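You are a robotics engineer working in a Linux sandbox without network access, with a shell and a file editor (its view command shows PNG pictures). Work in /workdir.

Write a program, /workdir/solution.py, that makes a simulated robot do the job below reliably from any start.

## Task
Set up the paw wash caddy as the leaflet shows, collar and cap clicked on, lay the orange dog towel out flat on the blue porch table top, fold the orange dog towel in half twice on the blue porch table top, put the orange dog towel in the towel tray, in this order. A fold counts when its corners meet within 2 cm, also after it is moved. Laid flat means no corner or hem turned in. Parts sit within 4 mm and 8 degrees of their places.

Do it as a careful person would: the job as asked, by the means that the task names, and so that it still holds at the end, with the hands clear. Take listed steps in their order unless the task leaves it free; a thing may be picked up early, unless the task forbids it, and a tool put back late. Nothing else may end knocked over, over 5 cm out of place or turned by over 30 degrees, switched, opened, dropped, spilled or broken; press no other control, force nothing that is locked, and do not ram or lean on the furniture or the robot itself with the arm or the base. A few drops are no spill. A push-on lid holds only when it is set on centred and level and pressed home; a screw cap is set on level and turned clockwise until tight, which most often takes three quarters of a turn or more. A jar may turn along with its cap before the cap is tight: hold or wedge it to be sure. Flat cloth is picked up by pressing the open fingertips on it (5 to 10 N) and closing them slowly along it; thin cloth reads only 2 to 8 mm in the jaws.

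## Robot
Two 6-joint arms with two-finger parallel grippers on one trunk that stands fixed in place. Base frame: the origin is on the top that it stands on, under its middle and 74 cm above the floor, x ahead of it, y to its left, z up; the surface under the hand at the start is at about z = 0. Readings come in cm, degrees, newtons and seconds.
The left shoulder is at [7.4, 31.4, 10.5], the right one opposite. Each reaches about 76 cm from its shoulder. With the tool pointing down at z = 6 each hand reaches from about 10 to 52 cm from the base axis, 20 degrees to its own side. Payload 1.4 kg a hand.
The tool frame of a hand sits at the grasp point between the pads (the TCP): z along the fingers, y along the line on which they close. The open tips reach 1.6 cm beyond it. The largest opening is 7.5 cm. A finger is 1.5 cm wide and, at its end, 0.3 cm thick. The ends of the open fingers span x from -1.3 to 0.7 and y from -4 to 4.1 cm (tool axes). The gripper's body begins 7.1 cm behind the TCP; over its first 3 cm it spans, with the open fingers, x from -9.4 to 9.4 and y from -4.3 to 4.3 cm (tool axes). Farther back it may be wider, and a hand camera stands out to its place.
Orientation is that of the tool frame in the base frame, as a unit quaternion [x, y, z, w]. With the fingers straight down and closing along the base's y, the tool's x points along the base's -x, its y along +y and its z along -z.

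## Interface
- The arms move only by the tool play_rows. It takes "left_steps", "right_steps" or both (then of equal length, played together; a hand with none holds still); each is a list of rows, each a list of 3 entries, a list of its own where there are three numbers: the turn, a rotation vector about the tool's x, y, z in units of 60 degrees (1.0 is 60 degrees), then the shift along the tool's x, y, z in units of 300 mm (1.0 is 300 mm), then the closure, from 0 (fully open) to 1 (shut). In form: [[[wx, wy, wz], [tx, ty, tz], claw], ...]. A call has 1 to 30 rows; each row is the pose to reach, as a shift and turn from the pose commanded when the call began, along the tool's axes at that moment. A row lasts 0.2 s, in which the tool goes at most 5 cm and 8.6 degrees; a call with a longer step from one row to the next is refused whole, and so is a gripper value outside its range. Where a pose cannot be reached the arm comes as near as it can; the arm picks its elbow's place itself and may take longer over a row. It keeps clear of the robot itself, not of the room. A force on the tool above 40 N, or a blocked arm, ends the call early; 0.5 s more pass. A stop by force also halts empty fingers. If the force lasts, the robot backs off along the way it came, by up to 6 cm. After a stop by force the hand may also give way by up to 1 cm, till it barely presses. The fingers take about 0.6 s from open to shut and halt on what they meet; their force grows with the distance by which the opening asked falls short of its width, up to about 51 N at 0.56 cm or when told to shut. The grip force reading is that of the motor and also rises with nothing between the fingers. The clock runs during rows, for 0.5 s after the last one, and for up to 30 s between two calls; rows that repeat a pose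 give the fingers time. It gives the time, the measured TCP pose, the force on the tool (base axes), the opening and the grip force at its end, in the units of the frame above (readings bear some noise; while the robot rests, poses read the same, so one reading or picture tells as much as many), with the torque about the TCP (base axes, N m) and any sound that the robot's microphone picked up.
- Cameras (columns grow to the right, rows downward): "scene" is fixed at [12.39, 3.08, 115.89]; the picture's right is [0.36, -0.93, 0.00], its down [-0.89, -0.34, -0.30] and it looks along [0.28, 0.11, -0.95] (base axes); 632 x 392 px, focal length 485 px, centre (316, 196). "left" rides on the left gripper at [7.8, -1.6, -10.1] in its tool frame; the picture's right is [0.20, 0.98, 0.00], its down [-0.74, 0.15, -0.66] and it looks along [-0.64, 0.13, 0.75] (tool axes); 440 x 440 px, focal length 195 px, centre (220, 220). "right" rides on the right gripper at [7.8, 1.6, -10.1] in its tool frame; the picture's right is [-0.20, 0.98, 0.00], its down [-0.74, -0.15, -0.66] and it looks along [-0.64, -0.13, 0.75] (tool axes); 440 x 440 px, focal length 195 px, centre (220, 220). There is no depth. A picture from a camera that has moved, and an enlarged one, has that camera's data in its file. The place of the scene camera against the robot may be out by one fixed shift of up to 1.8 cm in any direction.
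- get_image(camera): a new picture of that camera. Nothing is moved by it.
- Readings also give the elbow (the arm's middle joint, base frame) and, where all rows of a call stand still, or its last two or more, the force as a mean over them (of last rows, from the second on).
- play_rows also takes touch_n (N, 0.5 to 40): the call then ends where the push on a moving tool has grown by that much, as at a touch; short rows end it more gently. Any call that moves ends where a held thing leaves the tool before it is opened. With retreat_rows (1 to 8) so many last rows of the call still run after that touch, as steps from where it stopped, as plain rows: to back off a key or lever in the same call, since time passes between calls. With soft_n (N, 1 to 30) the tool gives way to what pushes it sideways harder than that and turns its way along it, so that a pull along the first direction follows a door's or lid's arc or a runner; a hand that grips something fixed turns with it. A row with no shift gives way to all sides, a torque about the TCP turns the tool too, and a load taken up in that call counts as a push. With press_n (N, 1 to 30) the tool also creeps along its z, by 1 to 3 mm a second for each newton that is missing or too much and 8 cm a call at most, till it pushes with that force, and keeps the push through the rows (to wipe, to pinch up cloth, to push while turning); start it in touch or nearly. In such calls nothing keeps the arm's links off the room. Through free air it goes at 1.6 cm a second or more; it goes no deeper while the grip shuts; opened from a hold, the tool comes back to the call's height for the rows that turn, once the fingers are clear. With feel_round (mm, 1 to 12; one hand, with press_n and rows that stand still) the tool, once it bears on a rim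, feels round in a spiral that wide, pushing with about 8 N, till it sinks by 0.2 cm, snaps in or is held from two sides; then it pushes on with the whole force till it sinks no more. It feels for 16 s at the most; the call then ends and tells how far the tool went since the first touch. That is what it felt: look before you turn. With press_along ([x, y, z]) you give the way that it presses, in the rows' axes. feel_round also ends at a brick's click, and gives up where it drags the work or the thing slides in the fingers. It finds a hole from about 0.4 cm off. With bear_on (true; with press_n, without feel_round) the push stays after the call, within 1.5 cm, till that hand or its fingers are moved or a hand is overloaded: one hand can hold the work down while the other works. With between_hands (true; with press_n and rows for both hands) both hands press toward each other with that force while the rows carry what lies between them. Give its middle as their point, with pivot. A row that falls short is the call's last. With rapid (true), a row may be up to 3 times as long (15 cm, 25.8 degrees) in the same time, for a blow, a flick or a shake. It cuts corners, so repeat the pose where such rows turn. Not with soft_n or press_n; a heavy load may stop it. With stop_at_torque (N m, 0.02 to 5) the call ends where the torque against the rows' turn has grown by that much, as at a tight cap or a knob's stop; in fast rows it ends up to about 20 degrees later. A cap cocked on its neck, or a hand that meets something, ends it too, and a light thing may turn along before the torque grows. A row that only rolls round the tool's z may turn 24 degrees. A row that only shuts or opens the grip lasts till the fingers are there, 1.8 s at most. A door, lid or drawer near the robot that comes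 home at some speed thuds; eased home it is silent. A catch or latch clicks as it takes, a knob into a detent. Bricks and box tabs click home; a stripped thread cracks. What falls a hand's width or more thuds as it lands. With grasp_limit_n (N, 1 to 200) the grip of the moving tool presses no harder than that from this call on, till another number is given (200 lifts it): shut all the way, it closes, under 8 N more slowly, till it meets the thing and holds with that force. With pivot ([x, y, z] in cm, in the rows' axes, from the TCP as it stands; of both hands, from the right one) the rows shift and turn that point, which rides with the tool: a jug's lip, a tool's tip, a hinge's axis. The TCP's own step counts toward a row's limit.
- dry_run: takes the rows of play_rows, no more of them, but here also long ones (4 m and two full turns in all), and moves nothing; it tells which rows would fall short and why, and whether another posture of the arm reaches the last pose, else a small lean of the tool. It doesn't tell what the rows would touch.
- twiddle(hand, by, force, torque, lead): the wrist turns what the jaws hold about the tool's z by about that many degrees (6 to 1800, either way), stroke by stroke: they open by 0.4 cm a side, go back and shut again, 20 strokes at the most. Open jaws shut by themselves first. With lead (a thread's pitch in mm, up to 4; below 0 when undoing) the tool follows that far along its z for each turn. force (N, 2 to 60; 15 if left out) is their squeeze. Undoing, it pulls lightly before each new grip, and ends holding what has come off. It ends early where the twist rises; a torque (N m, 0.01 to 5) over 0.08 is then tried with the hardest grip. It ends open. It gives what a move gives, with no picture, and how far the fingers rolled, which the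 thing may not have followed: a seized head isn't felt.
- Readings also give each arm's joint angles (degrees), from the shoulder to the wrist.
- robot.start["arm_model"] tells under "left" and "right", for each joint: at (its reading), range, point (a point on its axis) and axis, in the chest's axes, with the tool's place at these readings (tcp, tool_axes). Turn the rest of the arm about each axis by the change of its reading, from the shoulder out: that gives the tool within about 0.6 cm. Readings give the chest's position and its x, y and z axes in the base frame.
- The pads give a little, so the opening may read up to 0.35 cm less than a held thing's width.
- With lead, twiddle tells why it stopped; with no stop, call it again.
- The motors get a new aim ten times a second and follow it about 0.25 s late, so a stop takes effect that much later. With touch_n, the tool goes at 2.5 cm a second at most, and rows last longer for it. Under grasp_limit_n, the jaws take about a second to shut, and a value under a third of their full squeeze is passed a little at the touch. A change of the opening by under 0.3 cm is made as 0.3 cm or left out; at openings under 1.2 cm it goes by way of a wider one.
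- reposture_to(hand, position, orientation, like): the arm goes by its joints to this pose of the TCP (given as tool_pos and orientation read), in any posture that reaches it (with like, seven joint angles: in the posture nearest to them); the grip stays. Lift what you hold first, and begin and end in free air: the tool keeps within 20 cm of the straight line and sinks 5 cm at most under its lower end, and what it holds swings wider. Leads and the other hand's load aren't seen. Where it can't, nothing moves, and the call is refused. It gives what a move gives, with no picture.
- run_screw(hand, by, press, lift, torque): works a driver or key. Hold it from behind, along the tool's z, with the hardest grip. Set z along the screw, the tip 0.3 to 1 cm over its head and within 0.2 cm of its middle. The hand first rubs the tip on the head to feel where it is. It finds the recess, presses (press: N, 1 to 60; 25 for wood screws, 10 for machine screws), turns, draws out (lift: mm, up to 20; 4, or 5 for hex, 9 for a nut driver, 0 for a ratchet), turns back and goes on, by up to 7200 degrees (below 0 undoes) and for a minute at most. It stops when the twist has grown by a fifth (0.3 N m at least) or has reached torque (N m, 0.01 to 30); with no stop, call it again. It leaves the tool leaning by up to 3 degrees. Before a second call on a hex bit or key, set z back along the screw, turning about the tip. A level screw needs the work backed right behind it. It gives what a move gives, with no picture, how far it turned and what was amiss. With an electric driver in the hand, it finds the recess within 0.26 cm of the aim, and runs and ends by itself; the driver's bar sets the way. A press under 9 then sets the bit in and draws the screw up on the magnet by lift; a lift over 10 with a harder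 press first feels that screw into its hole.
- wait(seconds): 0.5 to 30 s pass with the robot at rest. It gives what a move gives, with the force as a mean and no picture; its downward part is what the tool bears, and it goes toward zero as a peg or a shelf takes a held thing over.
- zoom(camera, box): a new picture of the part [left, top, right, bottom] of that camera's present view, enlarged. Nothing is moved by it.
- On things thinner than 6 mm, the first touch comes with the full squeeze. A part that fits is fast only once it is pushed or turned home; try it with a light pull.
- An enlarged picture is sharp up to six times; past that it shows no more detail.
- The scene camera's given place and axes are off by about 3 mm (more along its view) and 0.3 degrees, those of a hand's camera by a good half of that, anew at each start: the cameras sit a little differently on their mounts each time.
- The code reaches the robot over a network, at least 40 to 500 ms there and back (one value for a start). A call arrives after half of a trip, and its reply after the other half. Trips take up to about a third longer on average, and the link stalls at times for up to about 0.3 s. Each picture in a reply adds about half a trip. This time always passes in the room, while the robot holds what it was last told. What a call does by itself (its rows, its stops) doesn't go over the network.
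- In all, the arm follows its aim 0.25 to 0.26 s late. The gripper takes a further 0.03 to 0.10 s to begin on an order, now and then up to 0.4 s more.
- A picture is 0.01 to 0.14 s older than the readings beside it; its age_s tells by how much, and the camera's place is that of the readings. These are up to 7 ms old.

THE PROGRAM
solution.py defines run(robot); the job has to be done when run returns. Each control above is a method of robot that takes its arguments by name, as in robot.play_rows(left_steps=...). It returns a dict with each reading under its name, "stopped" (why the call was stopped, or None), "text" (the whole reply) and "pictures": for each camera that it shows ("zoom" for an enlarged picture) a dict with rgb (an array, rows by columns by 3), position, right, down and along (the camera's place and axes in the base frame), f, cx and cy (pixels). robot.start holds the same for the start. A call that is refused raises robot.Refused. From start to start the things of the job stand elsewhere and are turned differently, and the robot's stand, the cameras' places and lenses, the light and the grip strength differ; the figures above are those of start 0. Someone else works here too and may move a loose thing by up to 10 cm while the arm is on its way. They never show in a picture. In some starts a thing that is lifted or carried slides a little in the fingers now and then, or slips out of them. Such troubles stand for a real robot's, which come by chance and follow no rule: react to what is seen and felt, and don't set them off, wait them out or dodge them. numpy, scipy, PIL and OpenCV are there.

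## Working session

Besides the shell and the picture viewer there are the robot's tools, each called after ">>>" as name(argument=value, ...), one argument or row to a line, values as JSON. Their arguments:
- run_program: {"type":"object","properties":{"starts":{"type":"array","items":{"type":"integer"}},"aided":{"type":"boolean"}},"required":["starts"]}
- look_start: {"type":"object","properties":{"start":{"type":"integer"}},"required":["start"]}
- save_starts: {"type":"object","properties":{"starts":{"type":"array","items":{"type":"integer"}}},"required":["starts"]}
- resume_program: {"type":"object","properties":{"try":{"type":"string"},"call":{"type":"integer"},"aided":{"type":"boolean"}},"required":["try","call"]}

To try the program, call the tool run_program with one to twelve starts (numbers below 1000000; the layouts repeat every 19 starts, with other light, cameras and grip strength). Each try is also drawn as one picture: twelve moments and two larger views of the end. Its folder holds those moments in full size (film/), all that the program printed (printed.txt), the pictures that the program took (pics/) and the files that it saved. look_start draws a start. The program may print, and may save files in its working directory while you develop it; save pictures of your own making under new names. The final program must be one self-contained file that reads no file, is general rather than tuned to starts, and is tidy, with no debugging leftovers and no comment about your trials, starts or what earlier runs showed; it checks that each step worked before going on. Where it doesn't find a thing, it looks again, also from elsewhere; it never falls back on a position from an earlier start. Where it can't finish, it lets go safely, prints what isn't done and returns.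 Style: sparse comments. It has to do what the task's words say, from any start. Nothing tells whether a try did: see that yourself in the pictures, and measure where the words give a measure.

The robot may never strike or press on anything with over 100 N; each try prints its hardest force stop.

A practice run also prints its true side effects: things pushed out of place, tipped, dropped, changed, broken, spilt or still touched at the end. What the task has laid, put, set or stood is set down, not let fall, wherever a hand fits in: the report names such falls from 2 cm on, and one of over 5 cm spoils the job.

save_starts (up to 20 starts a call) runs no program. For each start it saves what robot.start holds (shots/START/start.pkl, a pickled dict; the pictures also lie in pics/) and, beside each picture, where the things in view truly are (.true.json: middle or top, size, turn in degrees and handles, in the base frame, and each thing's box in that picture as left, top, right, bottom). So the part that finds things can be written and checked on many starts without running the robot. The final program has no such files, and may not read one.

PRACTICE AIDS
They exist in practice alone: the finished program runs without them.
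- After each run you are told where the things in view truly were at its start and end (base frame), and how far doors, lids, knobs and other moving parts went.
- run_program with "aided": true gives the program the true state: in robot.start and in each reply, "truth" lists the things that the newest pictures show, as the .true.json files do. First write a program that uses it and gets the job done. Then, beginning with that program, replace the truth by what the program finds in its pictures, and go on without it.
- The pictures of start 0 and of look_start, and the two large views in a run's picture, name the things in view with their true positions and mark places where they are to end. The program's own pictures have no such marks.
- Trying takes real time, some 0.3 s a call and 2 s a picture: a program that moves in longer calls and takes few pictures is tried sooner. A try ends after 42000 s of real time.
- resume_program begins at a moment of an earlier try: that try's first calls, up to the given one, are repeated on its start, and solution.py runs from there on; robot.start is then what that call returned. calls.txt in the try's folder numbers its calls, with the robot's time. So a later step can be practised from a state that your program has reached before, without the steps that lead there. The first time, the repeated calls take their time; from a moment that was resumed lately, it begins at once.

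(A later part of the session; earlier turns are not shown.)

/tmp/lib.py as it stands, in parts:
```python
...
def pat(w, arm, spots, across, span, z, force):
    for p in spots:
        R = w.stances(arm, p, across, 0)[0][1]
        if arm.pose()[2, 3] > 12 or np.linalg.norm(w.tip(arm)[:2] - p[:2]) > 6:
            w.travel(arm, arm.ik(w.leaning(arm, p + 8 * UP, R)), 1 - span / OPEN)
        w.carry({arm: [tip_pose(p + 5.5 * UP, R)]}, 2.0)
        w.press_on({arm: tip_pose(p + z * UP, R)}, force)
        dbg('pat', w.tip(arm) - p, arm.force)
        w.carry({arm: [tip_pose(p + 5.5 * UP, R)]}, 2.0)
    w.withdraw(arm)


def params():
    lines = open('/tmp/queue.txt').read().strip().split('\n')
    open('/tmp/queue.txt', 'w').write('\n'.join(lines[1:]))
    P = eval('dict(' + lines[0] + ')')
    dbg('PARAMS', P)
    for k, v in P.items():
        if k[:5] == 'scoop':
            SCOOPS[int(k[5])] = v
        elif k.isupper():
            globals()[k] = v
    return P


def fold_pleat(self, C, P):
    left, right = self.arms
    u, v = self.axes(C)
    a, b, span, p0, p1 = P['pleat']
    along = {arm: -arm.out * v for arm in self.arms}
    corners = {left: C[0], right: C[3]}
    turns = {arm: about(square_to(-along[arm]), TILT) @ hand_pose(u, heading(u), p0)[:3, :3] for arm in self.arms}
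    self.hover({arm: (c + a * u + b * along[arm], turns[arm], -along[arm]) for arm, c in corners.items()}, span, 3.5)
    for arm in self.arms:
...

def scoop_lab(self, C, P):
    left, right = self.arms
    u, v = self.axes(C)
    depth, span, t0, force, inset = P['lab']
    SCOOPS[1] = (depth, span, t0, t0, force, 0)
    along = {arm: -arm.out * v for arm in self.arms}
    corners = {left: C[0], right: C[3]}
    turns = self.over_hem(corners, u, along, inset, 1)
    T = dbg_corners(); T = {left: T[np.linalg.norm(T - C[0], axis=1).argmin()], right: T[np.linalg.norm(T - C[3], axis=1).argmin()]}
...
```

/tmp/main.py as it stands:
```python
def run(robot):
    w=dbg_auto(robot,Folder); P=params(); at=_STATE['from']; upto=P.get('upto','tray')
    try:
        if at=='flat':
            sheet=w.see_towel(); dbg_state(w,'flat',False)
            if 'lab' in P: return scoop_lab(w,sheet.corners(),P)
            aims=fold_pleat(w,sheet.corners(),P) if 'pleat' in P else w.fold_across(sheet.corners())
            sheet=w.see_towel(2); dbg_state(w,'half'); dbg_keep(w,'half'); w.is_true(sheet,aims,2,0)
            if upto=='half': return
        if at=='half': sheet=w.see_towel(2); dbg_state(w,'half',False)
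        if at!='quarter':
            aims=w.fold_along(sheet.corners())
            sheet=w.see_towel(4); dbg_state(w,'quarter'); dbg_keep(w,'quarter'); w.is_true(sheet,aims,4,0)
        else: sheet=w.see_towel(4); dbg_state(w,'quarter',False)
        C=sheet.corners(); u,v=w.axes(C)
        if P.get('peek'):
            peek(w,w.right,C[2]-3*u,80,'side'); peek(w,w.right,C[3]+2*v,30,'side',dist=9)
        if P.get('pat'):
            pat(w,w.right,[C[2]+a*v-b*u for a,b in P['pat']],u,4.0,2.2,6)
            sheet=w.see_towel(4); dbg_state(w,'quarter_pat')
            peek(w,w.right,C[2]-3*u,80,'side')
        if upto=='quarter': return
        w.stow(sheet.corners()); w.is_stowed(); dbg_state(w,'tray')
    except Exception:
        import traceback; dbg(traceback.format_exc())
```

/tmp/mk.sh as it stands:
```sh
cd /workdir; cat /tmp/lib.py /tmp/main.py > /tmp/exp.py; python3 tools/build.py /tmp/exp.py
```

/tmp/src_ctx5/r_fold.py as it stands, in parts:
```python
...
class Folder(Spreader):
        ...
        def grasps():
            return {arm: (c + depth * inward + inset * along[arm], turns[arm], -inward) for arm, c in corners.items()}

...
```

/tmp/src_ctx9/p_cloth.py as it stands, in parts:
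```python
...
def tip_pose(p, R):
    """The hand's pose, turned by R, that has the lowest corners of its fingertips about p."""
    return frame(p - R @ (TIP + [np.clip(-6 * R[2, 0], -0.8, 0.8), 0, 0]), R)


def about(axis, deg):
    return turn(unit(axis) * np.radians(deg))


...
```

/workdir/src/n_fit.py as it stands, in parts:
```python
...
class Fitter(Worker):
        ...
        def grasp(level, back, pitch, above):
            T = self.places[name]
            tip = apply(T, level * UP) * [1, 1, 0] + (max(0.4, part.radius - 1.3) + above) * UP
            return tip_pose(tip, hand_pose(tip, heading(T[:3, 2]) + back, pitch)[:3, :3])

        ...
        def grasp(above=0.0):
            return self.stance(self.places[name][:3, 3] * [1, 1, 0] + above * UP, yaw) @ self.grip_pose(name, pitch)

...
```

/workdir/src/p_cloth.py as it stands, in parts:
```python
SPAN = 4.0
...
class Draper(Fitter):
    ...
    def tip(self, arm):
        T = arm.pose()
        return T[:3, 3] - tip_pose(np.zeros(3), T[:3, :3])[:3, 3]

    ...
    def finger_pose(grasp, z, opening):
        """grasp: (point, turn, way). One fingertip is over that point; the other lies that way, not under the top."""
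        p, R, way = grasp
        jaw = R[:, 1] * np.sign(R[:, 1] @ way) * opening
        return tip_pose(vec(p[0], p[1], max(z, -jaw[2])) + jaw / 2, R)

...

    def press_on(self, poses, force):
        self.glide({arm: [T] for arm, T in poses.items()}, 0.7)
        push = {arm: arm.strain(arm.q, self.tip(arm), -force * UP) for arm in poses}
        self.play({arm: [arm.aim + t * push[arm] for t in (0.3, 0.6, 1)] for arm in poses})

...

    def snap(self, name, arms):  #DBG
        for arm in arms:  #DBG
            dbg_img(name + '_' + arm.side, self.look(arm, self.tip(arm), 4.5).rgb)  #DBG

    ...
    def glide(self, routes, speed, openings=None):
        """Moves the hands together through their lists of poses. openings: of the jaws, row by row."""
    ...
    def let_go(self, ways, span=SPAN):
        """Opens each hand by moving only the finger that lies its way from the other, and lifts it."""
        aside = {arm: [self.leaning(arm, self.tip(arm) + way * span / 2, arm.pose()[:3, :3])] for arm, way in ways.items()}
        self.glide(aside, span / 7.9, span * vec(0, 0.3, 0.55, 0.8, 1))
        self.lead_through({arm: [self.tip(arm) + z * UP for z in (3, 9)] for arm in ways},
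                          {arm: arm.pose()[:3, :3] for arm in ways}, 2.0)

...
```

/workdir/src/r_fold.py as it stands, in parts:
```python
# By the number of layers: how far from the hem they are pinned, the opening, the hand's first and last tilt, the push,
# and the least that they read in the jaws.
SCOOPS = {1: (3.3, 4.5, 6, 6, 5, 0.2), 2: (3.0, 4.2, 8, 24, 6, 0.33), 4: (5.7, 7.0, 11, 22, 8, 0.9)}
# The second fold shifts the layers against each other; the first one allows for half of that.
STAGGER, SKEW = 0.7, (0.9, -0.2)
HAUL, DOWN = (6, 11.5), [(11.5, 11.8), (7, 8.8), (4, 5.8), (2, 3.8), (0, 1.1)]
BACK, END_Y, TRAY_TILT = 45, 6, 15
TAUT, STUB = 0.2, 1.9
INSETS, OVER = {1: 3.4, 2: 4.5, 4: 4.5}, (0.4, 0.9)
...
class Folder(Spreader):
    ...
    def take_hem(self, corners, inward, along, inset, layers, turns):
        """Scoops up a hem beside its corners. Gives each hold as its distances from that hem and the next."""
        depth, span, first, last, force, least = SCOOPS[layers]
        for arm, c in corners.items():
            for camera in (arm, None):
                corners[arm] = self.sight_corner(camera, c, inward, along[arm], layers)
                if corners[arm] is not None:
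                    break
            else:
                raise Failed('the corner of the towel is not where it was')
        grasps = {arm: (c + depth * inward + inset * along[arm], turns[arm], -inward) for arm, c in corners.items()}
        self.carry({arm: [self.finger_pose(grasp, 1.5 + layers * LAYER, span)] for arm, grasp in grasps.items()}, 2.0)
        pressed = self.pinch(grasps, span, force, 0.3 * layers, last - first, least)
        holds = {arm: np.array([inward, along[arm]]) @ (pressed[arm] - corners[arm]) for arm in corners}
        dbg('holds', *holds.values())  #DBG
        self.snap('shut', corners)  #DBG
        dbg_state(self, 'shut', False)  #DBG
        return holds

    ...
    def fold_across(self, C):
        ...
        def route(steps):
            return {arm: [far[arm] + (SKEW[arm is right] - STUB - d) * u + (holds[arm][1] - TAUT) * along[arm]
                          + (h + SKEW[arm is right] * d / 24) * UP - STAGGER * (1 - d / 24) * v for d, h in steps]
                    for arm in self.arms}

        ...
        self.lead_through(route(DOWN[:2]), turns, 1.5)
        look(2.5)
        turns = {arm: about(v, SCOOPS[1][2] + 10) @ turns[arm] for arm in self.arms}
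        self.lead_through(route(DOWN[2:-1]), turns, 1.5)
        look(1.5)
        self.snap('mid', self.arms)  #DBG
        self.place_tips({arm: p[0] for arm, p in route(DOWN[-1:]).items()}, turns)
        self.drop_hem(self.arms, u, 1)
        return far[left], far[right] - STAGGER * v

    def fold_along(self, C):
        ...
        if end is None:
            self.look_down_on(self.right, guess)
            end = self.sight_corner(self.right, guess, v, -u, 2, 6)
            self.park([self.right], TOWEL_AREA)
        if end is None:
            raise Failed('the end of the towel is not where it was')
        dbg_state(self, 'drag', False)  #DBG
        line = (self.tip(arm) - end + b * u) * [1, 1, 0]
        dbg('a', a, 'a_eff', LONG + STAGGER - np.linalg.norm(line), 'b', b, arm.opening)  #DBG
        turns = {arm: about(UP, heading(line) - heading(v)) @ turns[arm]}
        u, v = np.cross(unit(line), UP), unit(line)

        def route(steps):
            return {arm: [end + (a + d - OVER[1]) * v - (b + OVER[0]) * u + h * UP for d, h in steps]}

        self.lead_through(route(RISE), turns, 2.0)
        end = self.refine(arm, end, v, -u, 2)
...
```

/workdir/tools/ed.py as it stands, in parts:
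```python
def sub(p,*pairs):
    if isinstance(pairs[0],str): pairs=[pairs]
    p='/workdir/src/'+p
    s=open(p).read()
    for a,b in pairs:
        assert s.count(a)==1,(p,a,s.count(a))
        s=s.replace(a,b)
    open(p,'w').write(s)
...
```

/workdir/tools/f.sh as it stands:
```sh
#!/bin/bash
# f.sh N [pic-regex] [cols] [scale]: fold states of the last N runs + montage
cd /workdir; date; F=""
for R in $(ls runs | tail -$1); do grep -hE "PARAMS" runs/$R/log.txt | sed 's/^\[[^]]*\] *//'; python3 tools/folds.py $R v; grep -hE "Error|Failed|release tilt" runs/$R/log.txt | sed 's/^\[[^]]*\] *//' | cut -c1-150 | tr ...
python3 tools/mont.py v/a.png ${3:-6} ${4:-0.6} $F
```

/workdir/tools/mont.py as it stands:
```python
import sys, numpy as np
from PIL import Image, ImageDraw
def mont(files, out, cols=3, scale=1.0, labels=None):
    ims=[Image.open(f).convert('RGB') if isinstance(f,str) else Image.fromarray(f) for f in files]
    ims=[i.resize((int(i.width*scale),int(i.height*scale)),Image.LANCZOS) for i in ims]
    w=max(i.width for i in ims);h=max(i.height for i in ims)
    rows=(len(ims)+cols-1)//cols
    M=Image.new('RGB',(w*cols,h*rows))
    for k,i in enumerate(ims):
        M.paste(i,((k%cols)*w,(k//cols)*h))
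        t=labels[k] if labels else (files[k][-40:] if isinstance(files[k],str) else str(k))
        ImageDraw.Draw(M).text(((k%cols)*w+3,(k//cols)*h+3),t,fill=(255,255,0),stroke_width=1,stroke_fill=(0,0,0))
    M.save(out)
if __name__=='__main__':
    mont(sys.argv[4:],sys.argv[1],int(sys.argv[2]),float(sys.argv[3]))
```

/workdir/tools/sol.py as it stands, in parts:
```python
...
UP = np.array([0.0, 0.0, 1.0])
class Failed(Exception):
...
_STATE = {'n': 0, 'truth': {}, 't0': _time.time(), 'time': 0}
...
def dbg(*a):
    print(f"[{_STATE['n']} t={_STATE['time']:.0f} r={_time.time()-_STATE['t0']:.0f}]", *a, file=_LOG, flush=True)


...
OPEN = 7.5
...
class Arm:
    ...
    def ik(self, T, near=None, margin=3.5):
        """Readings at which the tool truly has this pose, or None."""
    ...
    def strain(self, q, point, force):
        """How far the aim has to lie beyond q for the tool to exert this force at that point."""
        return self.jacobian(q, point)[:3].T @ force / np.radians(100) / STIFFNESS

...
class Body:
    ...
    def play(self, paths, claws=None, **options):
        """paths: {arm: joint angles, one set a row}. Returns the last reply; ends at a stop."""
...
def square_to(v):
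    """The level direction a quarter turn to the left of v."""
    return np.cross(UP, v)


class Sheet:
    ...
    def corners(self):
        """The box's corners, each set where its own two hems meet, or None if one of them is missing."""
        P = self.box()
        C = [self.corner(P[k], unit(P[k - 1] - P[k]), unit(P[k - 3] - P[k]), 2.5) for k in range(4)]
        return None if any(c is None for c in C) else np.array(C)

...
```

```bash
cd /workdir && cat tools/ed.py && python3 - <<'E'
import sys; sys.path.insert(0,'tools')
from ed import *
s=open('src/p_cloth.py').read()
a=s.index("    def press_on(self"); b=s.index("    def snap(self")
new='''    def pin(self, grasps, span, force, top):
        """Presses one fingertip of each hand on the cloth. Gives the points pressed."""
        self.glide({arm: [self.finger_pose(grasp, top - 0.1, span)] for arm, grasp in grasps.items()}, 0.7)
        push = {arm: arm.strain(arm.q, self.tip(arm), -force * UP) for arm in grasps}
        self.play({arm: [arm.aim + t * push[arm] for t in (0.3, 0.6, 1)] for arm in grasps})
        return {arm: self.tip(arm) - R[:, 1] * np.sign(R[:, 1] @ way) * span / 2 for arm, (_, R, way) in grasps.items()}

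    def sweep(self, grasps, strokes, top, least):
        """Sweeps the free fingertips up to the pressing ones. strokes: rows of opening and of tilt added to the hand's."""
        rows, done = {}, 1
        for arm, (p, R, way) in grasps.items():
            q = [arm.ik(self.finger_pose((p, about(square_to(way), tilt) @ R, way), top, max(width, 0.5)), arm.q, -3)
                 for width, tilt in strokes[arm]]
            if any(x is None for x in q):
                raise Failed(f'the {arm.side} hand cannot reach the towel')
            rows[arm] = [arm.aim + x - q[0] for x in q + 2 * q[-1:]]
        for attempt in range(3):
            stopped = self.play({arm: rows[arm][done:] for arm in grasps}, {arm: 1 - strokes[arm][done:, 0] / OPEN for arm in grasps})['stopped']
            if 'left the tool' not in (stopped or ''):
                break
            done = min(np.sum(strokes[arm][:, 0] > arm.opening) for arm in grasps)
        dbg('shut', *[np.r_[self.tip(a) - grasps[a][0], a.opening, _STATE['reply'][a.side + '_gripper_force']] for a in grasps])  #DBG
        self.play({arm: [arm.q + t * (arm.aim - arm.q) for t in (0.5, 0, 0)] for arm in grasps}, {arm: 1 for arm in grasps})
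        dbg('grip', *[a.opening for a in grasps])  #DBG
        if min(arm.opening for arm in grasps) < least:
            self.let_go({arm: grasp[2] for arm, grasp in grasps.items()}, max(s[0, 0] for s in strokes.values()))
            raise Failed('the fingers missed the towel')

    def pinch(self, grasps):
        """Picks up a pleat of flat cloth."""
        pressed = self.pin(grasps, SPAN, 8.0, 0.3)
        dbg('pressed', *[np.r_[pressed[a] - grasps[a][0], a.force[2]] for a in grasps])  #DBG
        self.sweep(grasps, {arm: np.linspace((SPAN, 0), (0, 8), 9) for arm in grasps}, 0.3, 0.22)

'''
open('src/p_cloth.py','w').write(s[:a]+new+s[b:])
s=open('src/r_fold.py').read()
a=s.index("# By the number of layers: how far from"); b=s.index("# The second fold shifts")
new='''# By the number of layers: how far from the hem they are pinned, the opening, the hand's tilt, the push,
# and the least that they read in the jaws.
SCOOPS = {1: (2.65, 3.9, 8, 11, 0.2), 2: (3.0, 4.2, 8, 6, 0.33), 4: (5.7, 7.0, 11, 8, 0.9)}
# The free fingertip's way, as distance beyond the hem and added tilt: it rises as it meets the hem, which then climbs it.
STROKES = {1: [(0.75, 1), (0.3, 1), (-0.05, -6), (-0.05, -14), (-0.4, -22), (-0.75, -24), (-1.1, -22), (-9, -16), (-9, -8)],
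           2: [(0.7, 2), (0.15, 4), (-0.4, 6), (-0.9, 8), (-1.4, 10), (-1.95, 12), (-2.5, 14), (-9, 16), (-9, 16)],
           4: [(0.4, 1.4), (-0.45, 2.8), (-1.3, 4), (-2.2, 5.5), (-3.1, 7), (-3.95, 8), (-4.8, 9.5), (-9, 11), (-9, 11)]}
'''
s=s[:a]+new+s[b:]
s=s.replace("depth, span, first, last, force, least = SCOOPS[layers]","depth, span, _, force, least = SCOOPS[layers]")
s=s.replace('''        pressed = self.pinch(grasps, span, force, 0.3 * layers, last - first, least)
        holds = {arm: np.array([inward, along[arm]]) @ (pressed[arm] - corners[arm]) for arm in corners}
        dbg('holds', *holds.values())  #DBG
''','''        pressed = self.pin(grasps, span, force, 0.3 * layers)
        holds = {arm: np.array([inward, along[arm]]) @ (pressed[arm] - corners[arm]) for arm in corners}
        dbg('holds', *holds.values())  #DBG
        strokes = {arm: np.array([(span, 0)] + [(np.clip(holds[arm][0] + d, 0, span), tilt) for d, tilt in STROKES[layers]])
                   for arm in corners}
        self.sweep(grasps, strokes, 0.3 * layers, least)
''')
s=s.replace("TAUT, STUB = 0.2, 1.9","TAUT, STUB = 0.2, 1.5")
open('src/r_fold.py','w').write(s)
s=open('/tmp/lib.py').read()
a=s.index("def fold_pleat"); b=s.index("def scoop_lab")
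s=s[:a]
s=s.replace("        elif k.isupper():","        elif k[:6] == 'stroke':\n            STROKES[int(k[6])] = v\n        elif k.isupper():")
s=s.replace("w.press_on({arm: tip_pose(p + z * UP, R)}, force)","w.pin({arm: (p - across * span / 2, R, across)}, span, force, z)")
open('/tmp/lib.py','w').write(s)
s=open('/tmp/main.py').read()
s=s.replace("            if 'lab' in P: return scoop_lab(w,sheet.corners(),P)\n","").replace("fold_pleat(w,sheet.corners(),P) if 'pleat' in P else ","")
open('/tmp/main.py','w').write(s)
E
grep -n "press_on\|pinch(" src/*.py; sh /tmp/mk.sh; printf "upto='half'\nupto='half',STUB=1.3\nupto='half',scoop1=(2.7,3.9,8,10,0.2)\n" > /tmp/queue.txt
```

```text
def sub(p,*pairs):
    if isinstance(pairs[0],str): pairs=[pairs]
    p='/workdir/src/'+p
    s=open(p).read()
    for a,b in pairs:
        assert s.count(a)==1,(p,a,s.count(a))
        s=s.replace(a,b)
    open(p,'w').write(s)
def cut(p,start,end,new):
    p='/workdir/src/'+p
    s=open(p).read()
    assert s.count(start)==1,(start,s.count(start))
    a=s.index(start); b=s.index(end,a) if end else len(s)
    open(p,'w').write(s[:a]+new+s[b:])
src/p_cloth.py:77:    def pinch(self, grasps):
src/q_spread.py:97:        self.pinch(grasps)
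src/q_spread.py:131:        self.pinch({arm: grasp})
2753 lines
```

>>> resume_program(
  try="062_start109",
  call=431,
  aided=true,
)

```text
start 109: the program ran to its end; ended at 745 s after 40 calls; force stops 0; side effects: none; picture: runs/092_start109/film.png
truly, at the start (base frame, cm): paw washer middle [35.6, 12.6, 4.1], turned 131.0 degrees; paw soap middle [24.9, 20.2, 5.0], turned 24.0 degrees; paw balm stick middle [31.7, 34.7, 3.8], turned 56.0 degrees; mud brush middle [27.9, 42.5, 3.5], turned 9.0 degrees; bristle liner middle [31.2, 25.2, 4.5], turned -180.0 degrees; splash collar middle [38.6, 48.0, 1.4], turned 14.0 degrees; balm cap middle [36.8, 21.0, 1.1], turned -3.0 degrees; orange dog towel middle [40.8, -1.5, 2.4], its own corners [[45.6, -3.1, 0.3], [50.4, 7.3, 0.3], [44.4, 0.3, 6.7], [34.9, -17.8, 2.0]], 24% lying open; blue porch table top top [57.5, 0.0, 0.0], turned -180.0 degrees; tray top [40.0, -35.0, 0.4], turned -90.0 degrees; towel tray middle [40.0, -35.0, 1.5], turned -90.0 degrees; paw wash caddy middle [50.0, 29.5, 1.5], turned -90.0 degrees
truly, at the end (base frame, cm): paw washer middle [53.4, 32.8, 4.6], turned 156.0 degrees; paw soap middle [54.5, 25.2, 5.5], turned 16.0 degrees; paw balm stick middle [46.2, 25.1, 4.3], turned 41.0 degrees; mud brush middle [45.6, 32.6, 4.0], turned -27.0 degrees; bristle liner middle [53.4, 32.8, 5.4], turned 176.0 degrees; splash collar middle [53.4, 32.8, 8.9], turned 29.0 degrees; balm cap middle [46.2, 25.1, 7.5], turned 7.0 degrees; orange dog towel middle [30.8, -1.3, 0.7], its own corners [[38.2, 18.4, 1.1], [38.2, 19.2, 0.6], [37.2, -22.2, 0.3], [35.9, -21.8, 1.4]], 53% lying open; blue porch table top top [57.5, 0.0, 0.0], turned -180.0 degrees;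 tray top [40.0, -35.0, 0.4], turned -90.0 degrees; towel tray middle [40.0, -35.0, 1.5], turned -90.0 degrees; paw wash caddy middle [50.3, 29.5, 1.5], turned -89.0 degrees
```

>>> resume_program(
  try="062_start109",
  call=431,
  aided=true,
)

```text
start 109: the program ran to its end; ended at 742 s after 38 calls; force stops 0; side effects: none; picture: runs/093_start109/film.png
truly, at the start (base frame, cm): paw washer middle [35.6, 12.6, 4.1], turned 131.0 degrees; paw soap middle [24.9, 20.2, 5.0], turned 24.0 degrees; paw balm stick middle [31.7, 34.7, 3.8], turned 56.0 degrees; mud brush middle [27.9, 42.5, 3.5], turned 9.0 degrees; bristle liner middle [31.2, 25.2, 4.5], turned -180.0 degrees; splash collar middle [38.6, 48.0, 1.4], turned 14.0 degrees; balm cap middle [36.8, 21.0, 1.1], turned -3.0 degrees; orange dog towel middle [40.8, -1.5, 2.4], its own corners [[45.6, -3.1, 0.3], [50.4, 7.3, 0.3], [44.4, 0.3, 6.7], [34.9, -17.8, 2.0]], 24% lying open; blue porch table top top [57.5, 0.0, 0.0], turned -180.0 degrees; tray top [40.0, -35.0, 0.4], turned -90.0 degrees; towel tray middle [40.0, -35.0, 1.5], turned -90.0 degrees; paw wash caddy middle [50.0, 29.5, 1.5], turned -90.0 degrees
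truly, at the end (base frame, cm): paw washer middle [53.4, 32.8, 4.6], turned 156.0 degrees; paw soap middle [54.5, 25.2, 5.5], turned 16.0 degrees; paw balm stick middle [46.2, 25.1, 4.3], turned 41.0 degrees; mud brush middle [45.6, 32.6, 4.0], turned -27.0 degrees; bristle liner middle [53.4, 32.8, 5.4], turned 176.0 degrees; splash collar middle [53.4, 32.8, 8.9], turned 29.0 degrees; balm cap middle [46.2, 25.1, 7.5], turned 7.0 degrees; orange dog towel middle [31.2, -1.6, 0.7], its own corners [[38.8, 18.1, 1.1], [38.4, 18.9, 0.4], [37.6, -22.3, 0.4], [36.2, -22.5, 1.9]], 52% lying open; blue porch table top top [57.5, 0.0, 0.0], turned -180.0 degrees; tray top [40.0, -35.0, 0.4], turned -90.0 degrees; towel tray middle [40.0, -35.0, 1.5], turned -90.0 degrees; paw wash caddy middle [50.3, 29.5, 1.5], turned -89.0 degrees
```

>>> resume_program(
  try="062_start109",
  call=431,
  aided=true,
)

```text
start 109: the program ran to its end; ended at 738 s after 38 calls; force stops 0; side effects: none; picture: runs/094_start109/film.png
truly, at the start (base frame, cm): paw washer middle [35.6, 12.6, 4.1], turned 131.0 degrees; paw soap middle [24.9, 20.2, 5.0], turned 24.0 degrees; paw balm stick middle [31.7, 34.7, 3.8], turned 56.0 degrees; mud brush middle [27.9, 42.5, 3.5], turned 9.0 degrees; bristle liner middle [31.2, 25.2, 4.5], turned -180.0 degrees; splash collar middle [38.6, 48.0, 1.4], turned 14.0 degrees; balm cap middle [36.8, 21.0, 1.1], turned -3.0 degrees; orange dog towel middle [40.8, -1.5, 2.4], its own corners [[45.6, -3.1, 0.3], [50.4, 7.3, 0.3], [44.4, 0.3, 6.7], [34.9, -17.8, 2.0]], 24% lying open; blue porch table top top [57.5, 0.0, 0.0], turned -180.0 degrees; tray top [40.0, -35.0, 0.4], turned -90.0 degrees; towel tray middle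 [40.0, -35.0, 1.5], turned -90.0 degrees; paw wash caddy middle [50.0, 29.5, 1.5], turned -90.0 degrees
truly, at the end (base frame, cm): paw washer middle [53.4, 32.8, 4.6], turned 156.0 degrees; paw soap middle [54.5, 25.2, 5.5], turned 16.0 degrees; paw balm stick middle [46.2, 25.1, 4.3], turned 41.0 degrees; mud brush middle [45.6, 32.6, 4.0], turned -27.0 degrees; bristle liner middle [53.4, 32.8, 5.4], turned 176.0 degrees; splash collar middle [53.4, 32.8, 8.9], turned 29.0 degrees; balm cap middle [46.2, 25.1, 7.5], turned 7.0 degrees; orange dog towel middle [30.8, -2.2, 0.7], its own corners [[38.5, 17.6, 1.2], [37.9, 18.1, 0.3], [36.5, -22.9, 0.4], [35.4, -23.0, 1.8]], 51% lying open; blue porch table top top [57.5, 0.0, 0.0], turned -180.0 degrees; tray top [40.0, -35.0, 0.4], turned -90.0 degrees; towel tray middle [40.0, -35.0, 1.5], turned -90.0 degrees; paw wash caddy middle [50.3, 29.5, 1.5], turned -89.0 degrees
```

```bash
cd /workdir && tools/f.sh 3 "shut|down|towel_half" 5 0.6
```

```text
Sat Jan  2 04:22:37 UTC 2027
PARAMS {'upto': 'half'}
== 092_start109
         grip 0.25 0.33
  448 shut     A-B [-25.5   0.0] D-C [-26.2   0.8] z [ 2.1  0.3  0.3  1.4]
  464 down     A-B [-0.5 -1.3] D-C [-2.2  0.0] z [ 1.8  0.5  0.4  1.7]
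  471 half     A-B [ 0.0 -0.8] D-C [-1.3  0.4] z [ 1.1  0.6  0.3  1.4]
         true? 2 [ 0.57 -0.31] [0.69 1.01] beyond 1.22 ledge 2.55
release tilt 9.653298124118077 10.339515859820521;
PARAMS {'upto': 'half', 'STUB': 1.3}
== 093_start109
         grip 0.28 0.35
  447 shut     A-B [-25.2   0.0] D-C [-26.5   1.0] z [ 2.4  0.3  0.3  1.9]
  462 down     A-B [-0.6 -1.1] D-C [-2.2 -0.1] z [ 2.4  0.6  0.4  2.3]
  469 half     A-B [ 0.4 -0.8] D-C [-1.4 -0.2] z [ 1.1  0.4  0.4  1.9]
         true? 2 [ 1.3  -0.33] [1.01 0.47] beyond 1.34 ledge 2.1
release tilt 10.03052019240249 10.15616620477906;
PARAMS {'upto': 'half', 'scoop1': (2.7, 3.9, 8, 10, 0.2)}
== 094_start109
         grip 0.3 0.42
  447 shut     A-B [-25.3  -0.2] D-C [-25.2   1.3] z [ 2.1  0.3  0.3  1.8]
  462 down     A-B [-0.2 -1.0] D-C [-2.1  0.5] z [ 2.3  0.3  0.4  2.3]
  469 half     A-B [ 0.6 -0.5] D-C [-1.1 -0.1] z [ 1.2  0.3  0.4  1.8]
         true? 2 [ 1.18 -0.91] [ 0.1  -0.02] beyond 1.5 ledge 1.8
release tilt 9.848692948387226 9.55474366886447;
```

View /workdir/v/a.png

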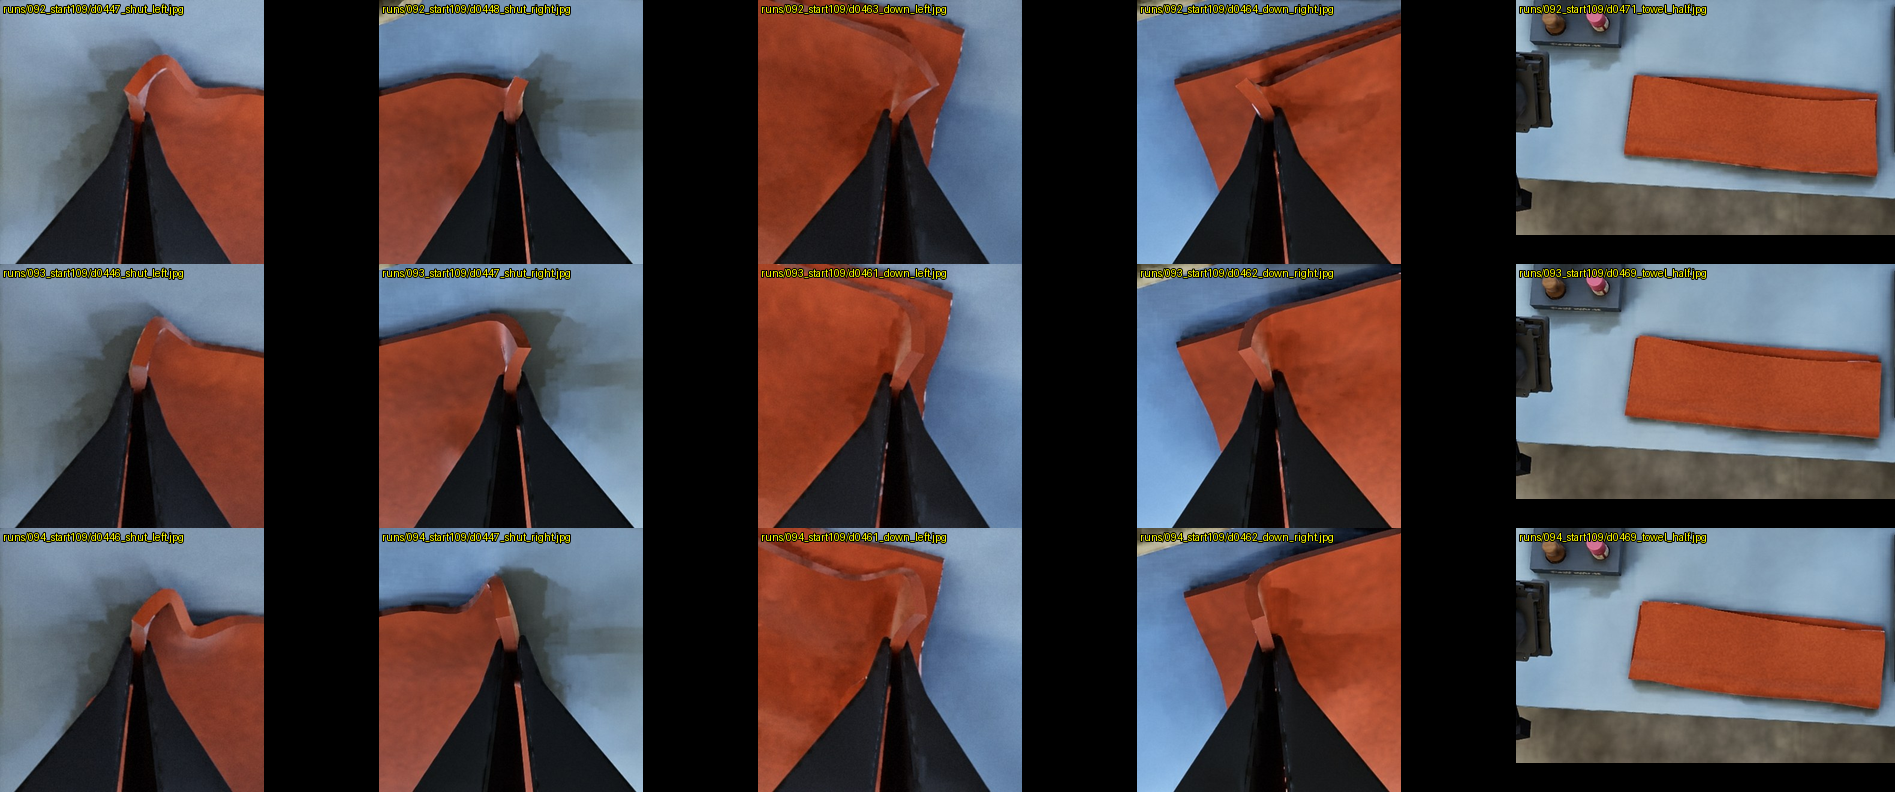

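```bash
cd /workdir && python3 - <<'E'
import sys; sys.path.insert(0,'tools')
from ed import *
sub('r_fold.py',("STAGGER, SKEW = 0.7, (0.9, -0.2)","STAGGER, SKEW = 0.9, (1.4, 0.8)"),("BACK, END_Y, TRAY_TILT = 45, 6, 15","BACK, END_Y, TRAY_TILT = 30, 2, 15"))
E
sh /tmp/mk.sh; printf "peek=1\npeek=1,scoop2=(3.0,4.2,8,10,0.33),stroke2=[(0.75,1),(0.3,1),(-0.05,-5),(-0.4,-12),(-0.75,-17),(-1.1,-19),(-1.5,-17),(-9,-12),(-9,-6)]\n" > /tmp/queue.txt
```

```text
2753 lines
```

>>> resume_program(
  try="062_start109",
  call=431,
  aided=true,
)

```text
start 109: the program ran to its end; ended at 840 s after 92 calls; force stops 0; side effects: none; picture: runs/095_start109/film.png
truly, at the start (base frame, cm): paw washer middle [35.6, 12.6, 4.1], turned 131.0 degrees; paw soap middle [24.9, 20.2, 5.0], turned 24.0 degrees; paw balm stick middle [31.7, 34.7, 3.8], turned 56.0 degrees; mud brush middle [27.9, 42.5, 3.5], turned 9.0 degrees; bristle liner middle [31.2, 25.2, 4.5], turned -180.0 degrees; splash collar middle [38.6, 48.0, 1.4], turned 14.0 degrees; balm cap middle [36.8, 21.0, 1.1], turned -3.0 degrees; orange dog towel middle [40.8, -1.5, 2.4], its own corners [[45.6, -3.1, 0.3], [50.4, 7.3, 0.3], [44.4, 0.3, 6.7], [34.9, -17.8, 2.0]], 24% lying open; blue porch table top top [57.5, 0.0, 0.0], turned -180.0 degrees; tray top [40.0, -35.0, 0.4], turned -90.0 degrees; towel tray middle [40.0, -35.0, 1.5], turned -90.0 degrees; paw wash caddy middle [50.0, 29.5, 1.5], turned -90.0 degrees
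truly, at the end (base frame, cm): paw washer middle [53.4, 32.8, 4.6], turned 156.0 degrees; paw soap middle [54.5, 25.2, 5.5], turned 16.0 degrees; paw balm stick middle [46.2, 25.1, 4.3], turned 41.0 degrees; mud brush middle [45.6, 32.6, 4.0], turned -27.0 degrees; bristle liner middle [53.4, 32.8, 5.4], turned 176.0 degrees; splash collar middle [53.4, 32.8, 8.9], turned 29.0 degrees; balm cap middle [46.2, 25.1, 7.5], turned 7.0 degrees; orange dog towel middle [41.0, -36.3, 1.8], its own corners [[31.3, -42.1, 1.7], [30.9, -42.1, 2.5], [32.1, -42.6, 0.7], [30.4, -41.9, 0.7]], 27% lying open; blue porch table top top [57.5, 0.0, 0.0], turned -180.0 degrees; tray top [40.0, -35.0, 0.4], turned -90.0 degrees; paw wash caddy middle [50.3, 29.5, 1.5], turned -89.0 degrees; towel tray middle [40.0, -35.0, 1.5], turned -90.0 degrees
```

>>> resume_program(
  try="062_start109",
  call=431,
  aided=true,
)

```text
start 109: the program ran to its end; ended at 707 s after 14 calls; force stops 0; side effects: pw towel is still touched; picture: runs/096_start109/film.png
truly, at the start (base frame, cm): paw washer middle [35.6, 12.6, 4.1], turned 131.0 degrees; paw soap middle [24.9, 20.2, 5.0], turned 24.0 degrees; paw balm stick middle [31.7, 34.7, 3.8], turned 56.0 degrees; mud brush middle [27.9, 42.5, 3.5], turned 9.0 degrees; bristle liner middle [31.2, 25.2, 4.5], turned -180.0 degrees; splash collar middle [38.6, 48.0, 1.4], turned 14.0 degrees; balm cap middle [36.8, 21.0, 1.1], turned -3.0 degrees; orange dog towel middle [40.8, -1.5, 2.4], its own corners [[45.6, -3.1, 0.3], [50.4, 7.3, 0.3], [44.4, 0.3, 6.7], [34.9, -17.8, 2.0]], 24% lying open; blue porch table top top [57.5, 0.0, 0.0], turned -180.0 degrees; tray top [40.0, -35.0, 0.4], turned -90.0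 degrees; towel tray middle [40.0, -35.0, 1.5], turned -90.0 degrees; paw wash caddy middle [50.0, 29.5, 1.5], turned -90.0 degrees
truly, at the end (base frame, cm): paw washer middle [53.4, 32.8, 4.6], turned 156.0 degrees; paw soap middle [54.5, 25.2, 5.5], turned 16.0 degrees; paw balm stick middle [46.2, 25.1, 4.3], turned 41.0 degrees; mud brush middle [45.6, 32.6, 4.0], turned -27.0 degrees; bristle liner middle [53.4, 32.8, 5.4], turned 176.0 degrees; splash collar middle [53.4, 32.8, 8.9], turned 29.0 degrees; balm cap middle [46.2, 25.1, 7.5], turned 7.0 degrees; orange dog towel middle [38.5, -1.7, 0.3], its own corners [[26.1, 19.4, 1.1], [52.7, 18.5, 0.3], [51.3, -22.6, 0.3], [24.6, -22.0, 0.6]], 99% lying open; blue porch table top top [57.5, 0.0, 0.0], turned -180.0 degrees; tray top [40.0, -35.0, 0.4], turned -90.0 degrees; towel tray middle [40.0, -35.0, 1.5], turned -90.0 degrees; paw wash caddy middle [50.3, 29.5, 1.5], turned -89.0 degrees; leaflet middle [72.4, 17.7, 13.3], turned -80.0 degrees
```

```bash
cd /workdir && tools/f.sh 2 "(shut|down|towel_[hqt]|side)" 7 0.6
```

```text
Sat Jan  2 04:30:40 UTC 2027
PARAMS {'peek': 1}
== 095_start109
         grip 0.28 0.25
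  447 shut     A-B [-26.2   1.1] D-C [-26.1   1.1] z [ 0.3  0.3  0.3  1.9]
  461 down     A-B [-1.9 -1.5] D-C [-1.4 -0.4] z [ 1.9  0.5  0.4  2.0]
  468 half     A-B [ 0.7 -1.5] D-C [-0.7 -0.6] z [ 2.2  0.6  0.4  1.7]
         true? 2 [ 1.02 -0.23] [0.57 0.18] beyond 1.05 ledge 1.53
         grip 0.55
  477 shut     A-B [ 0.5  0.0] D-C [-0.8 -0.5] z [ 3.3  1.5  0.4  1.7]
  479 drag     A-B [ 0.9 -2.2] D-C [-0.8 -0.5] z [ 4.5  3.9  0.4  1.7]
         a 2.63 a_eff 3.00 b 4.81 0.53
  486 down     A-B [ 2.2 -1.2] D-C [-0.6 -0.6] A-C [-0.4  0.5] B-C [-2.6  1.7] max 3.11 z [ 1.4  4.3  0.4  0.9]
  493 quarter  A-B [ 1.0 -0.1] D-C [-0.6 -0.6] A-C [-0.3  0.5] B-C [-1.3  0.6] max 1.43 z [ 1.4  2.2  0.3  0.8]
         true? 4 [ 0.05 -0.43] beyond 0.43 ledge 4.95
         grip 0.9
  507 shut     A-B [ 0.5 -0.1] D-C [-0.7 -1.0] A-C [ 0.7  0.1] B-C [ 0.2  0.2] max 1.78 z [ 3.4  5.9  2.1  1.7]
  508 hang     A-B [ 1.0 -0.1] D-C [-0.4 -1.0] A-C [ 0.0 -0.1] B-C [-1.0  0.0] max 1.17 z [ 25.5  27.8  23.9  23.3]
  512 down     A-B [ 0.2  0.0] D-C [-0.9  0.5] A-C [-0.1  0.1] B-C [-0.3  0.1] max 1.03 z [ 4.5  6.7  2.9  2.3]
  523 tray     A-B [ 0.0  0.4] D-C [-0.7 -1.7] A-C [-0.5 -0.8] B-C [-0.5 -1.2] max 1.84 z [ 1.7  2.5  0.7  0.7]
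release tilt 9.552689298649822 9.75615264113751;release tilt 21.462162539564662;release tilt 26.084084376758444;
PARAMS {'peek': 1, 'scoop2': (3.0, 4.2, 8, 10, 0.33), 'stroke2': [(0.75, 1), (0.3, 1), (-0.05, -5), (-0.4, -12), (-0.75, -17), (-1.1, -19), (-1.5, -17), (-9, -12), (-9, -6)]}
== 096_start109
    raise Failed(f'{name} was refused: {why}');<run_path>.Failed: play_rows was refused: row 1 steps farther than a row can; nothing moved;
```

View /workdir/v/a.png

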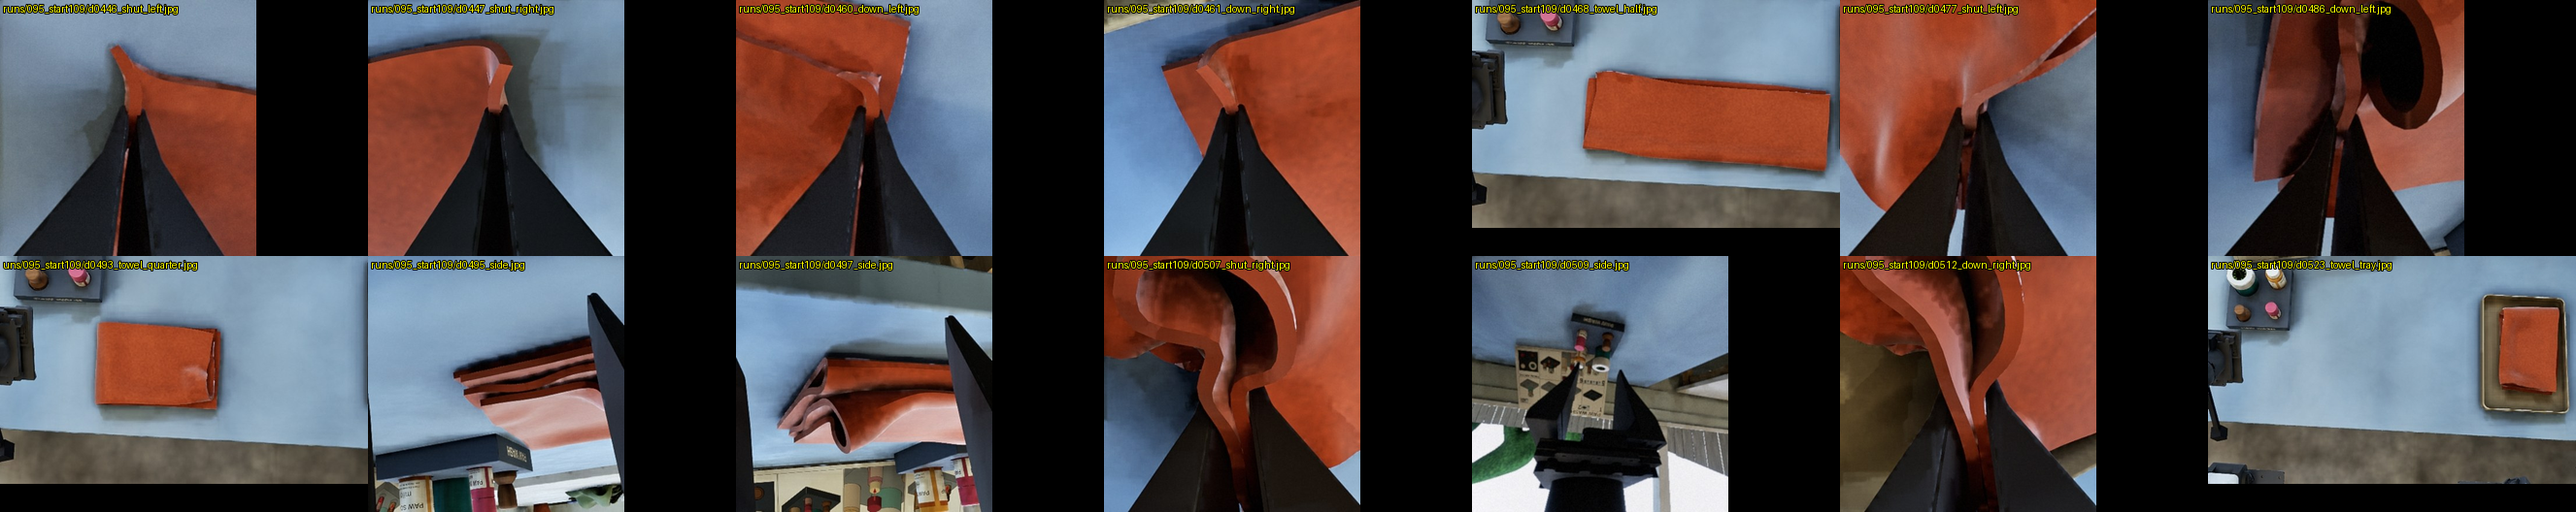

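```bash
cd /workdir && python3 - <<'E'
import sys; sys.path.insert(0,'tools')
from ed import *
sub('p_cloth.py',('''        for attempt in range(3):
            stopped = self.play({arm: rows[arm][done:] for arm in grasps}, {arm: 1 - strokes[arm][done:, 0] / OPEN for arm in grasps})['stopped']
            if 'left the tool' not in (stopped or ''):
                break
            done = min(np.sum(strokes[arm][:, 0] > arm.opening) for arm in grasps)
''','''        for lead_in in (0, 3, 3):
            todo = {arm: [*np.linspace(arm.aim, rows[arm][done], lead_in + 2)[1:-1], *rows[arm][done:]] for arm in grasps}
            widths = {arm: np.r_[[strokes[arm][done, 0]] * lead_in, strokes[arm][done:, 0]] for arm in grasps}
            if 'left the tool' not in (self.play(todo, {arm: 1 - widths[arm] / OPEN for arm in grasps})['stopped'] or ''):
                break
            done = max(1, min(np.sum(strokes[arm][:, 0] > arm.opening) for arm in grasps))
'''))
sub('r_fold.py',("STAGGER, SKEW = 0.9, (1.4, 0.8)","SHIFT, SKEW = (0.7, 0.8), (1.4, 1.0)"),
("""+ (holds[arm][1] - TAUT) * along[arm]
                          + (h + SKEW[arm is right] * d / 24) * UP - STAGGER * (1 - d / 24) * v for d, h in steps]""",
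"""+ holds[arm][1] * along[arm]
                          + (h + SKEW[arm is right] * d / 24) * UP - SHIFT[arm is right] * (1 - d / 24) * v for d, h in steps]"""),
("return far[left], far[right] - STAGGER * v","return far[left], far[right]"),
("LONG + STAGGER - np.linalg.norm(line)","LONG - np.linalg.norm(line)"))
E
sh /tmp/mk.sh; ls runs/095_start109/ck*; grep -E "^(46[6-9]|49[2-4]) " runs/095_start109/calls.txt; head -5 runs/095_start109/calls.txt; tail -3 runs/095_start109/calls.txt; grep -E "holds|shut|grip" runs/095_start109/log.txt
printf "scoop4=(5.7,7.0,11,10,0.8),stroke4=[(0.7,1),(0.15,0),(-0.4,-4),(-1.0,-9),(-1.7,-12),(-2.4,-12),(-3.1,-8),(-3.9,-2),(-4.7,4),(-9,8),(-9,8)]\n" > /tmp/queue.txt
```

```text
2754 lines
runs/095_start109/ck_half_468.pkl
runs/095_start109/ck_quarter_493.pkl
466 741.4 s play_rows
467 741.6 s zoom
468 742.2 s zoom
469 744.6 s play_rows
492 780.7 s zoom
493 781.3 s zoom
494 785.0 s play_rows
1 0.9 s reposture_to
2 1.9 s reposture_to
3 5.4 s play_rows
4 8.2 s play_rows
5 8.4 s get_image
521 836.1 s get_image
522 838.9 s play_rows
523 839.3 s zoom
[443 t=704 r=17] holds [2.3 3.1] [2.41 3.33]
[444 t=708 r=28] shut [-2.37  0.9   0.46  0.3  29.  ] [-2.34 -0.21  0.56  0.72 27.1 ]
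[445 t=710 r=33] grip 0.28 0.25
[447 t=710 r=35] TOWEL shut [[26.5, 19.6, 0.3], [52.7, 18.5, 0.3], [51.2, -22.7, 0.3], [25.1, -21.6, 1.9]] top 1.9
[474 t=750 r=117] holds [2.64 4.81]
[475 t=753 r=128] shut [-0.08  0.05  0.58  0.55 32.  ]
[476 t=754 r=132] grip 0.55
[477 t=754 r=133] TOWEL shut [[37.6, 16.6, 3.3], [37.1, 16.6, 1.5], [37.5, -22.4, 0.4], [36.7, -22.9, 1.7]] top 3.3
[504 t=802 r=209] holds [5.59 4.43]
[505 t=804 r=219] shut [ 0.12 -0.67  1.17  0.95 51.6 ]
[506 t=806 r=224] grip 0.9
[507 t=806 r=225] TOWEL shut [[38.3, 4.3, 3.4], [37.8, 4.4, 5.9], [37.6, 4.2, 2.1], [36.9, 3.2, 1.7]] top 6.1
```

>>> resume_program(
  try="095_start109",
  call=493,
  aided=true,
)

```text
start 109: the program ran to its end; ended at 837 s after 29 calls; force stops 0; side effects: none; picture: runs/097_start109/film.png
truly, at the start (base frame, cm): paw washer middle [35.6, 12.6, 4.1], turned 131.0 degrees; paw soap middle [24.9, 20.2, 5.0], turned 24.0 degrees; paw balm stick middle [31.7, 34.7, 3.8], turned 56.0 degrees; mud brush middle [27.9, 42.5, 3.5], turned 9.0 degrees; bristle liner middle [31.2, 25.2, 4.5], turned -180.0 degrees; splash collar middle [38.6, 48.0, 1.4], turned 14.0 degrees; balm cap middle [36.8, 21.0, 1.1], turned -3.0 degrees; orange dog towel middle [40.8, -1.5, 2.4], its own corners [[45.6, -3.1, 0.3], [50.4, 7.3, 0.3], [44.4, 0.3, 6.7], [34.9, -17.8, 2.0]], 24% lying open; blue porch table top top [57.5, 0.0, 0.0], turned -180.0 degrees; tray top [40.0, -35.0, 0.4], turned -90.0 degrees; towel tray middle [40.0, -35.0, 1.5], turned -90.0 degrees; paw wash caddy middle [50.0, 29.5, 1.5], turned -90.0 degrees
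truly, at the end (base frame, cm): paw washer middle [53.4, 32.8, 4.6], turned 156.0 degrees; paw soap middle [54.5, 25.2, 5.5], turned 16.0 degrees; paw balm stick middle [46.2, 25.1, 4.3], turned 41.0 degrees; mud brush middle [45.6, 32.6, 4.0], turned -27.0 degrees; bristle liner middle [53.4, 32.8, 5.4], turned 176.0 degrees; splash collar middle [53.4, 32.8, 8.9], turned 29.0 degrees; balm cap middle [46.2, 25.1, 7.5], turned 7.0 degrees; orange dog towel middle [41.6, -36.2, 1.7], its own corners [[31.8, -42.3, 1.3], [31.2, -41.9, 2.3], [33.1, -42.8, 0.7], [31.1, -41.9, 0.7]], 27% lying open; blue porch table top top [57.5, 0.0, 0.0], turned -180.0 degrees; tray top [40.0, -35.0, 0.4], turned -90.0 degrees; paw wash caddy middle [50.3, 29.5, 1.5], turned -89.0 degrees; towel tray middle [40.0, -35.0, 1.5], turned -90.0 degrees
```

```bash
cd /workdir && tools/f.sh 1 "(shut|down|towel_[hqt]|side)" 4 0.8; grep TOWEL runs/097*/log.txt
```

```text
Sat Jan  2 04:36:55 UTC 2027
PARAMS {'scoop4': (5.7, 7.0, 11, 10, 0.8), 'stroke4': [(0.7, 1), (0.15, 0), (-0.4, -4), (-1.0, -9), (-1.7, -12), (-2.4, -12), (-3.1, -8), (-3.9, -2), (-4.7, 4), (-9, 8), (-9, 8)]}
== 097_start109
release tilt 26.002711269718535;
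[496 t=784 r=178] TOWEL quarter [[38.9, 1.7, 1.4], [37.9, 1.8, 2.2], [39.2, 1.2, 0.3], [38.6, 0.6, 0.8]] top 5.0
[506 t=799 r=207] TOWEL shut [[37.6, 3.5, 2.6], [37.5, 3.9, 5.5], [37.8, 2.5, 1.7], [36.9, 2.3, 1.6]] top 5.5
[507 t=803 r=221] TOWEL hang [[36.9, -3.1, 24.4], [36.2, -3.0, 27.4], [37.8, -3.5, 23.5], [36.5, -4.3, 22.9]] top 27.4
[511 t=814 r=269] TOWEL down [[33.5, -41.5, 3.6], [33.5, -41.5, 6.7], [33.5, -42.0, 2.3], [32.5, -40.7, 1.9]] top 6.7
[522 t=836 r=301] TOWEL tray [[31.8, -42.3, 1.3], [31.2, -41.9, 2.3], [33.1, -42.8, 0.7], [31.1, -41.9, 0.7]] top 4.7
```

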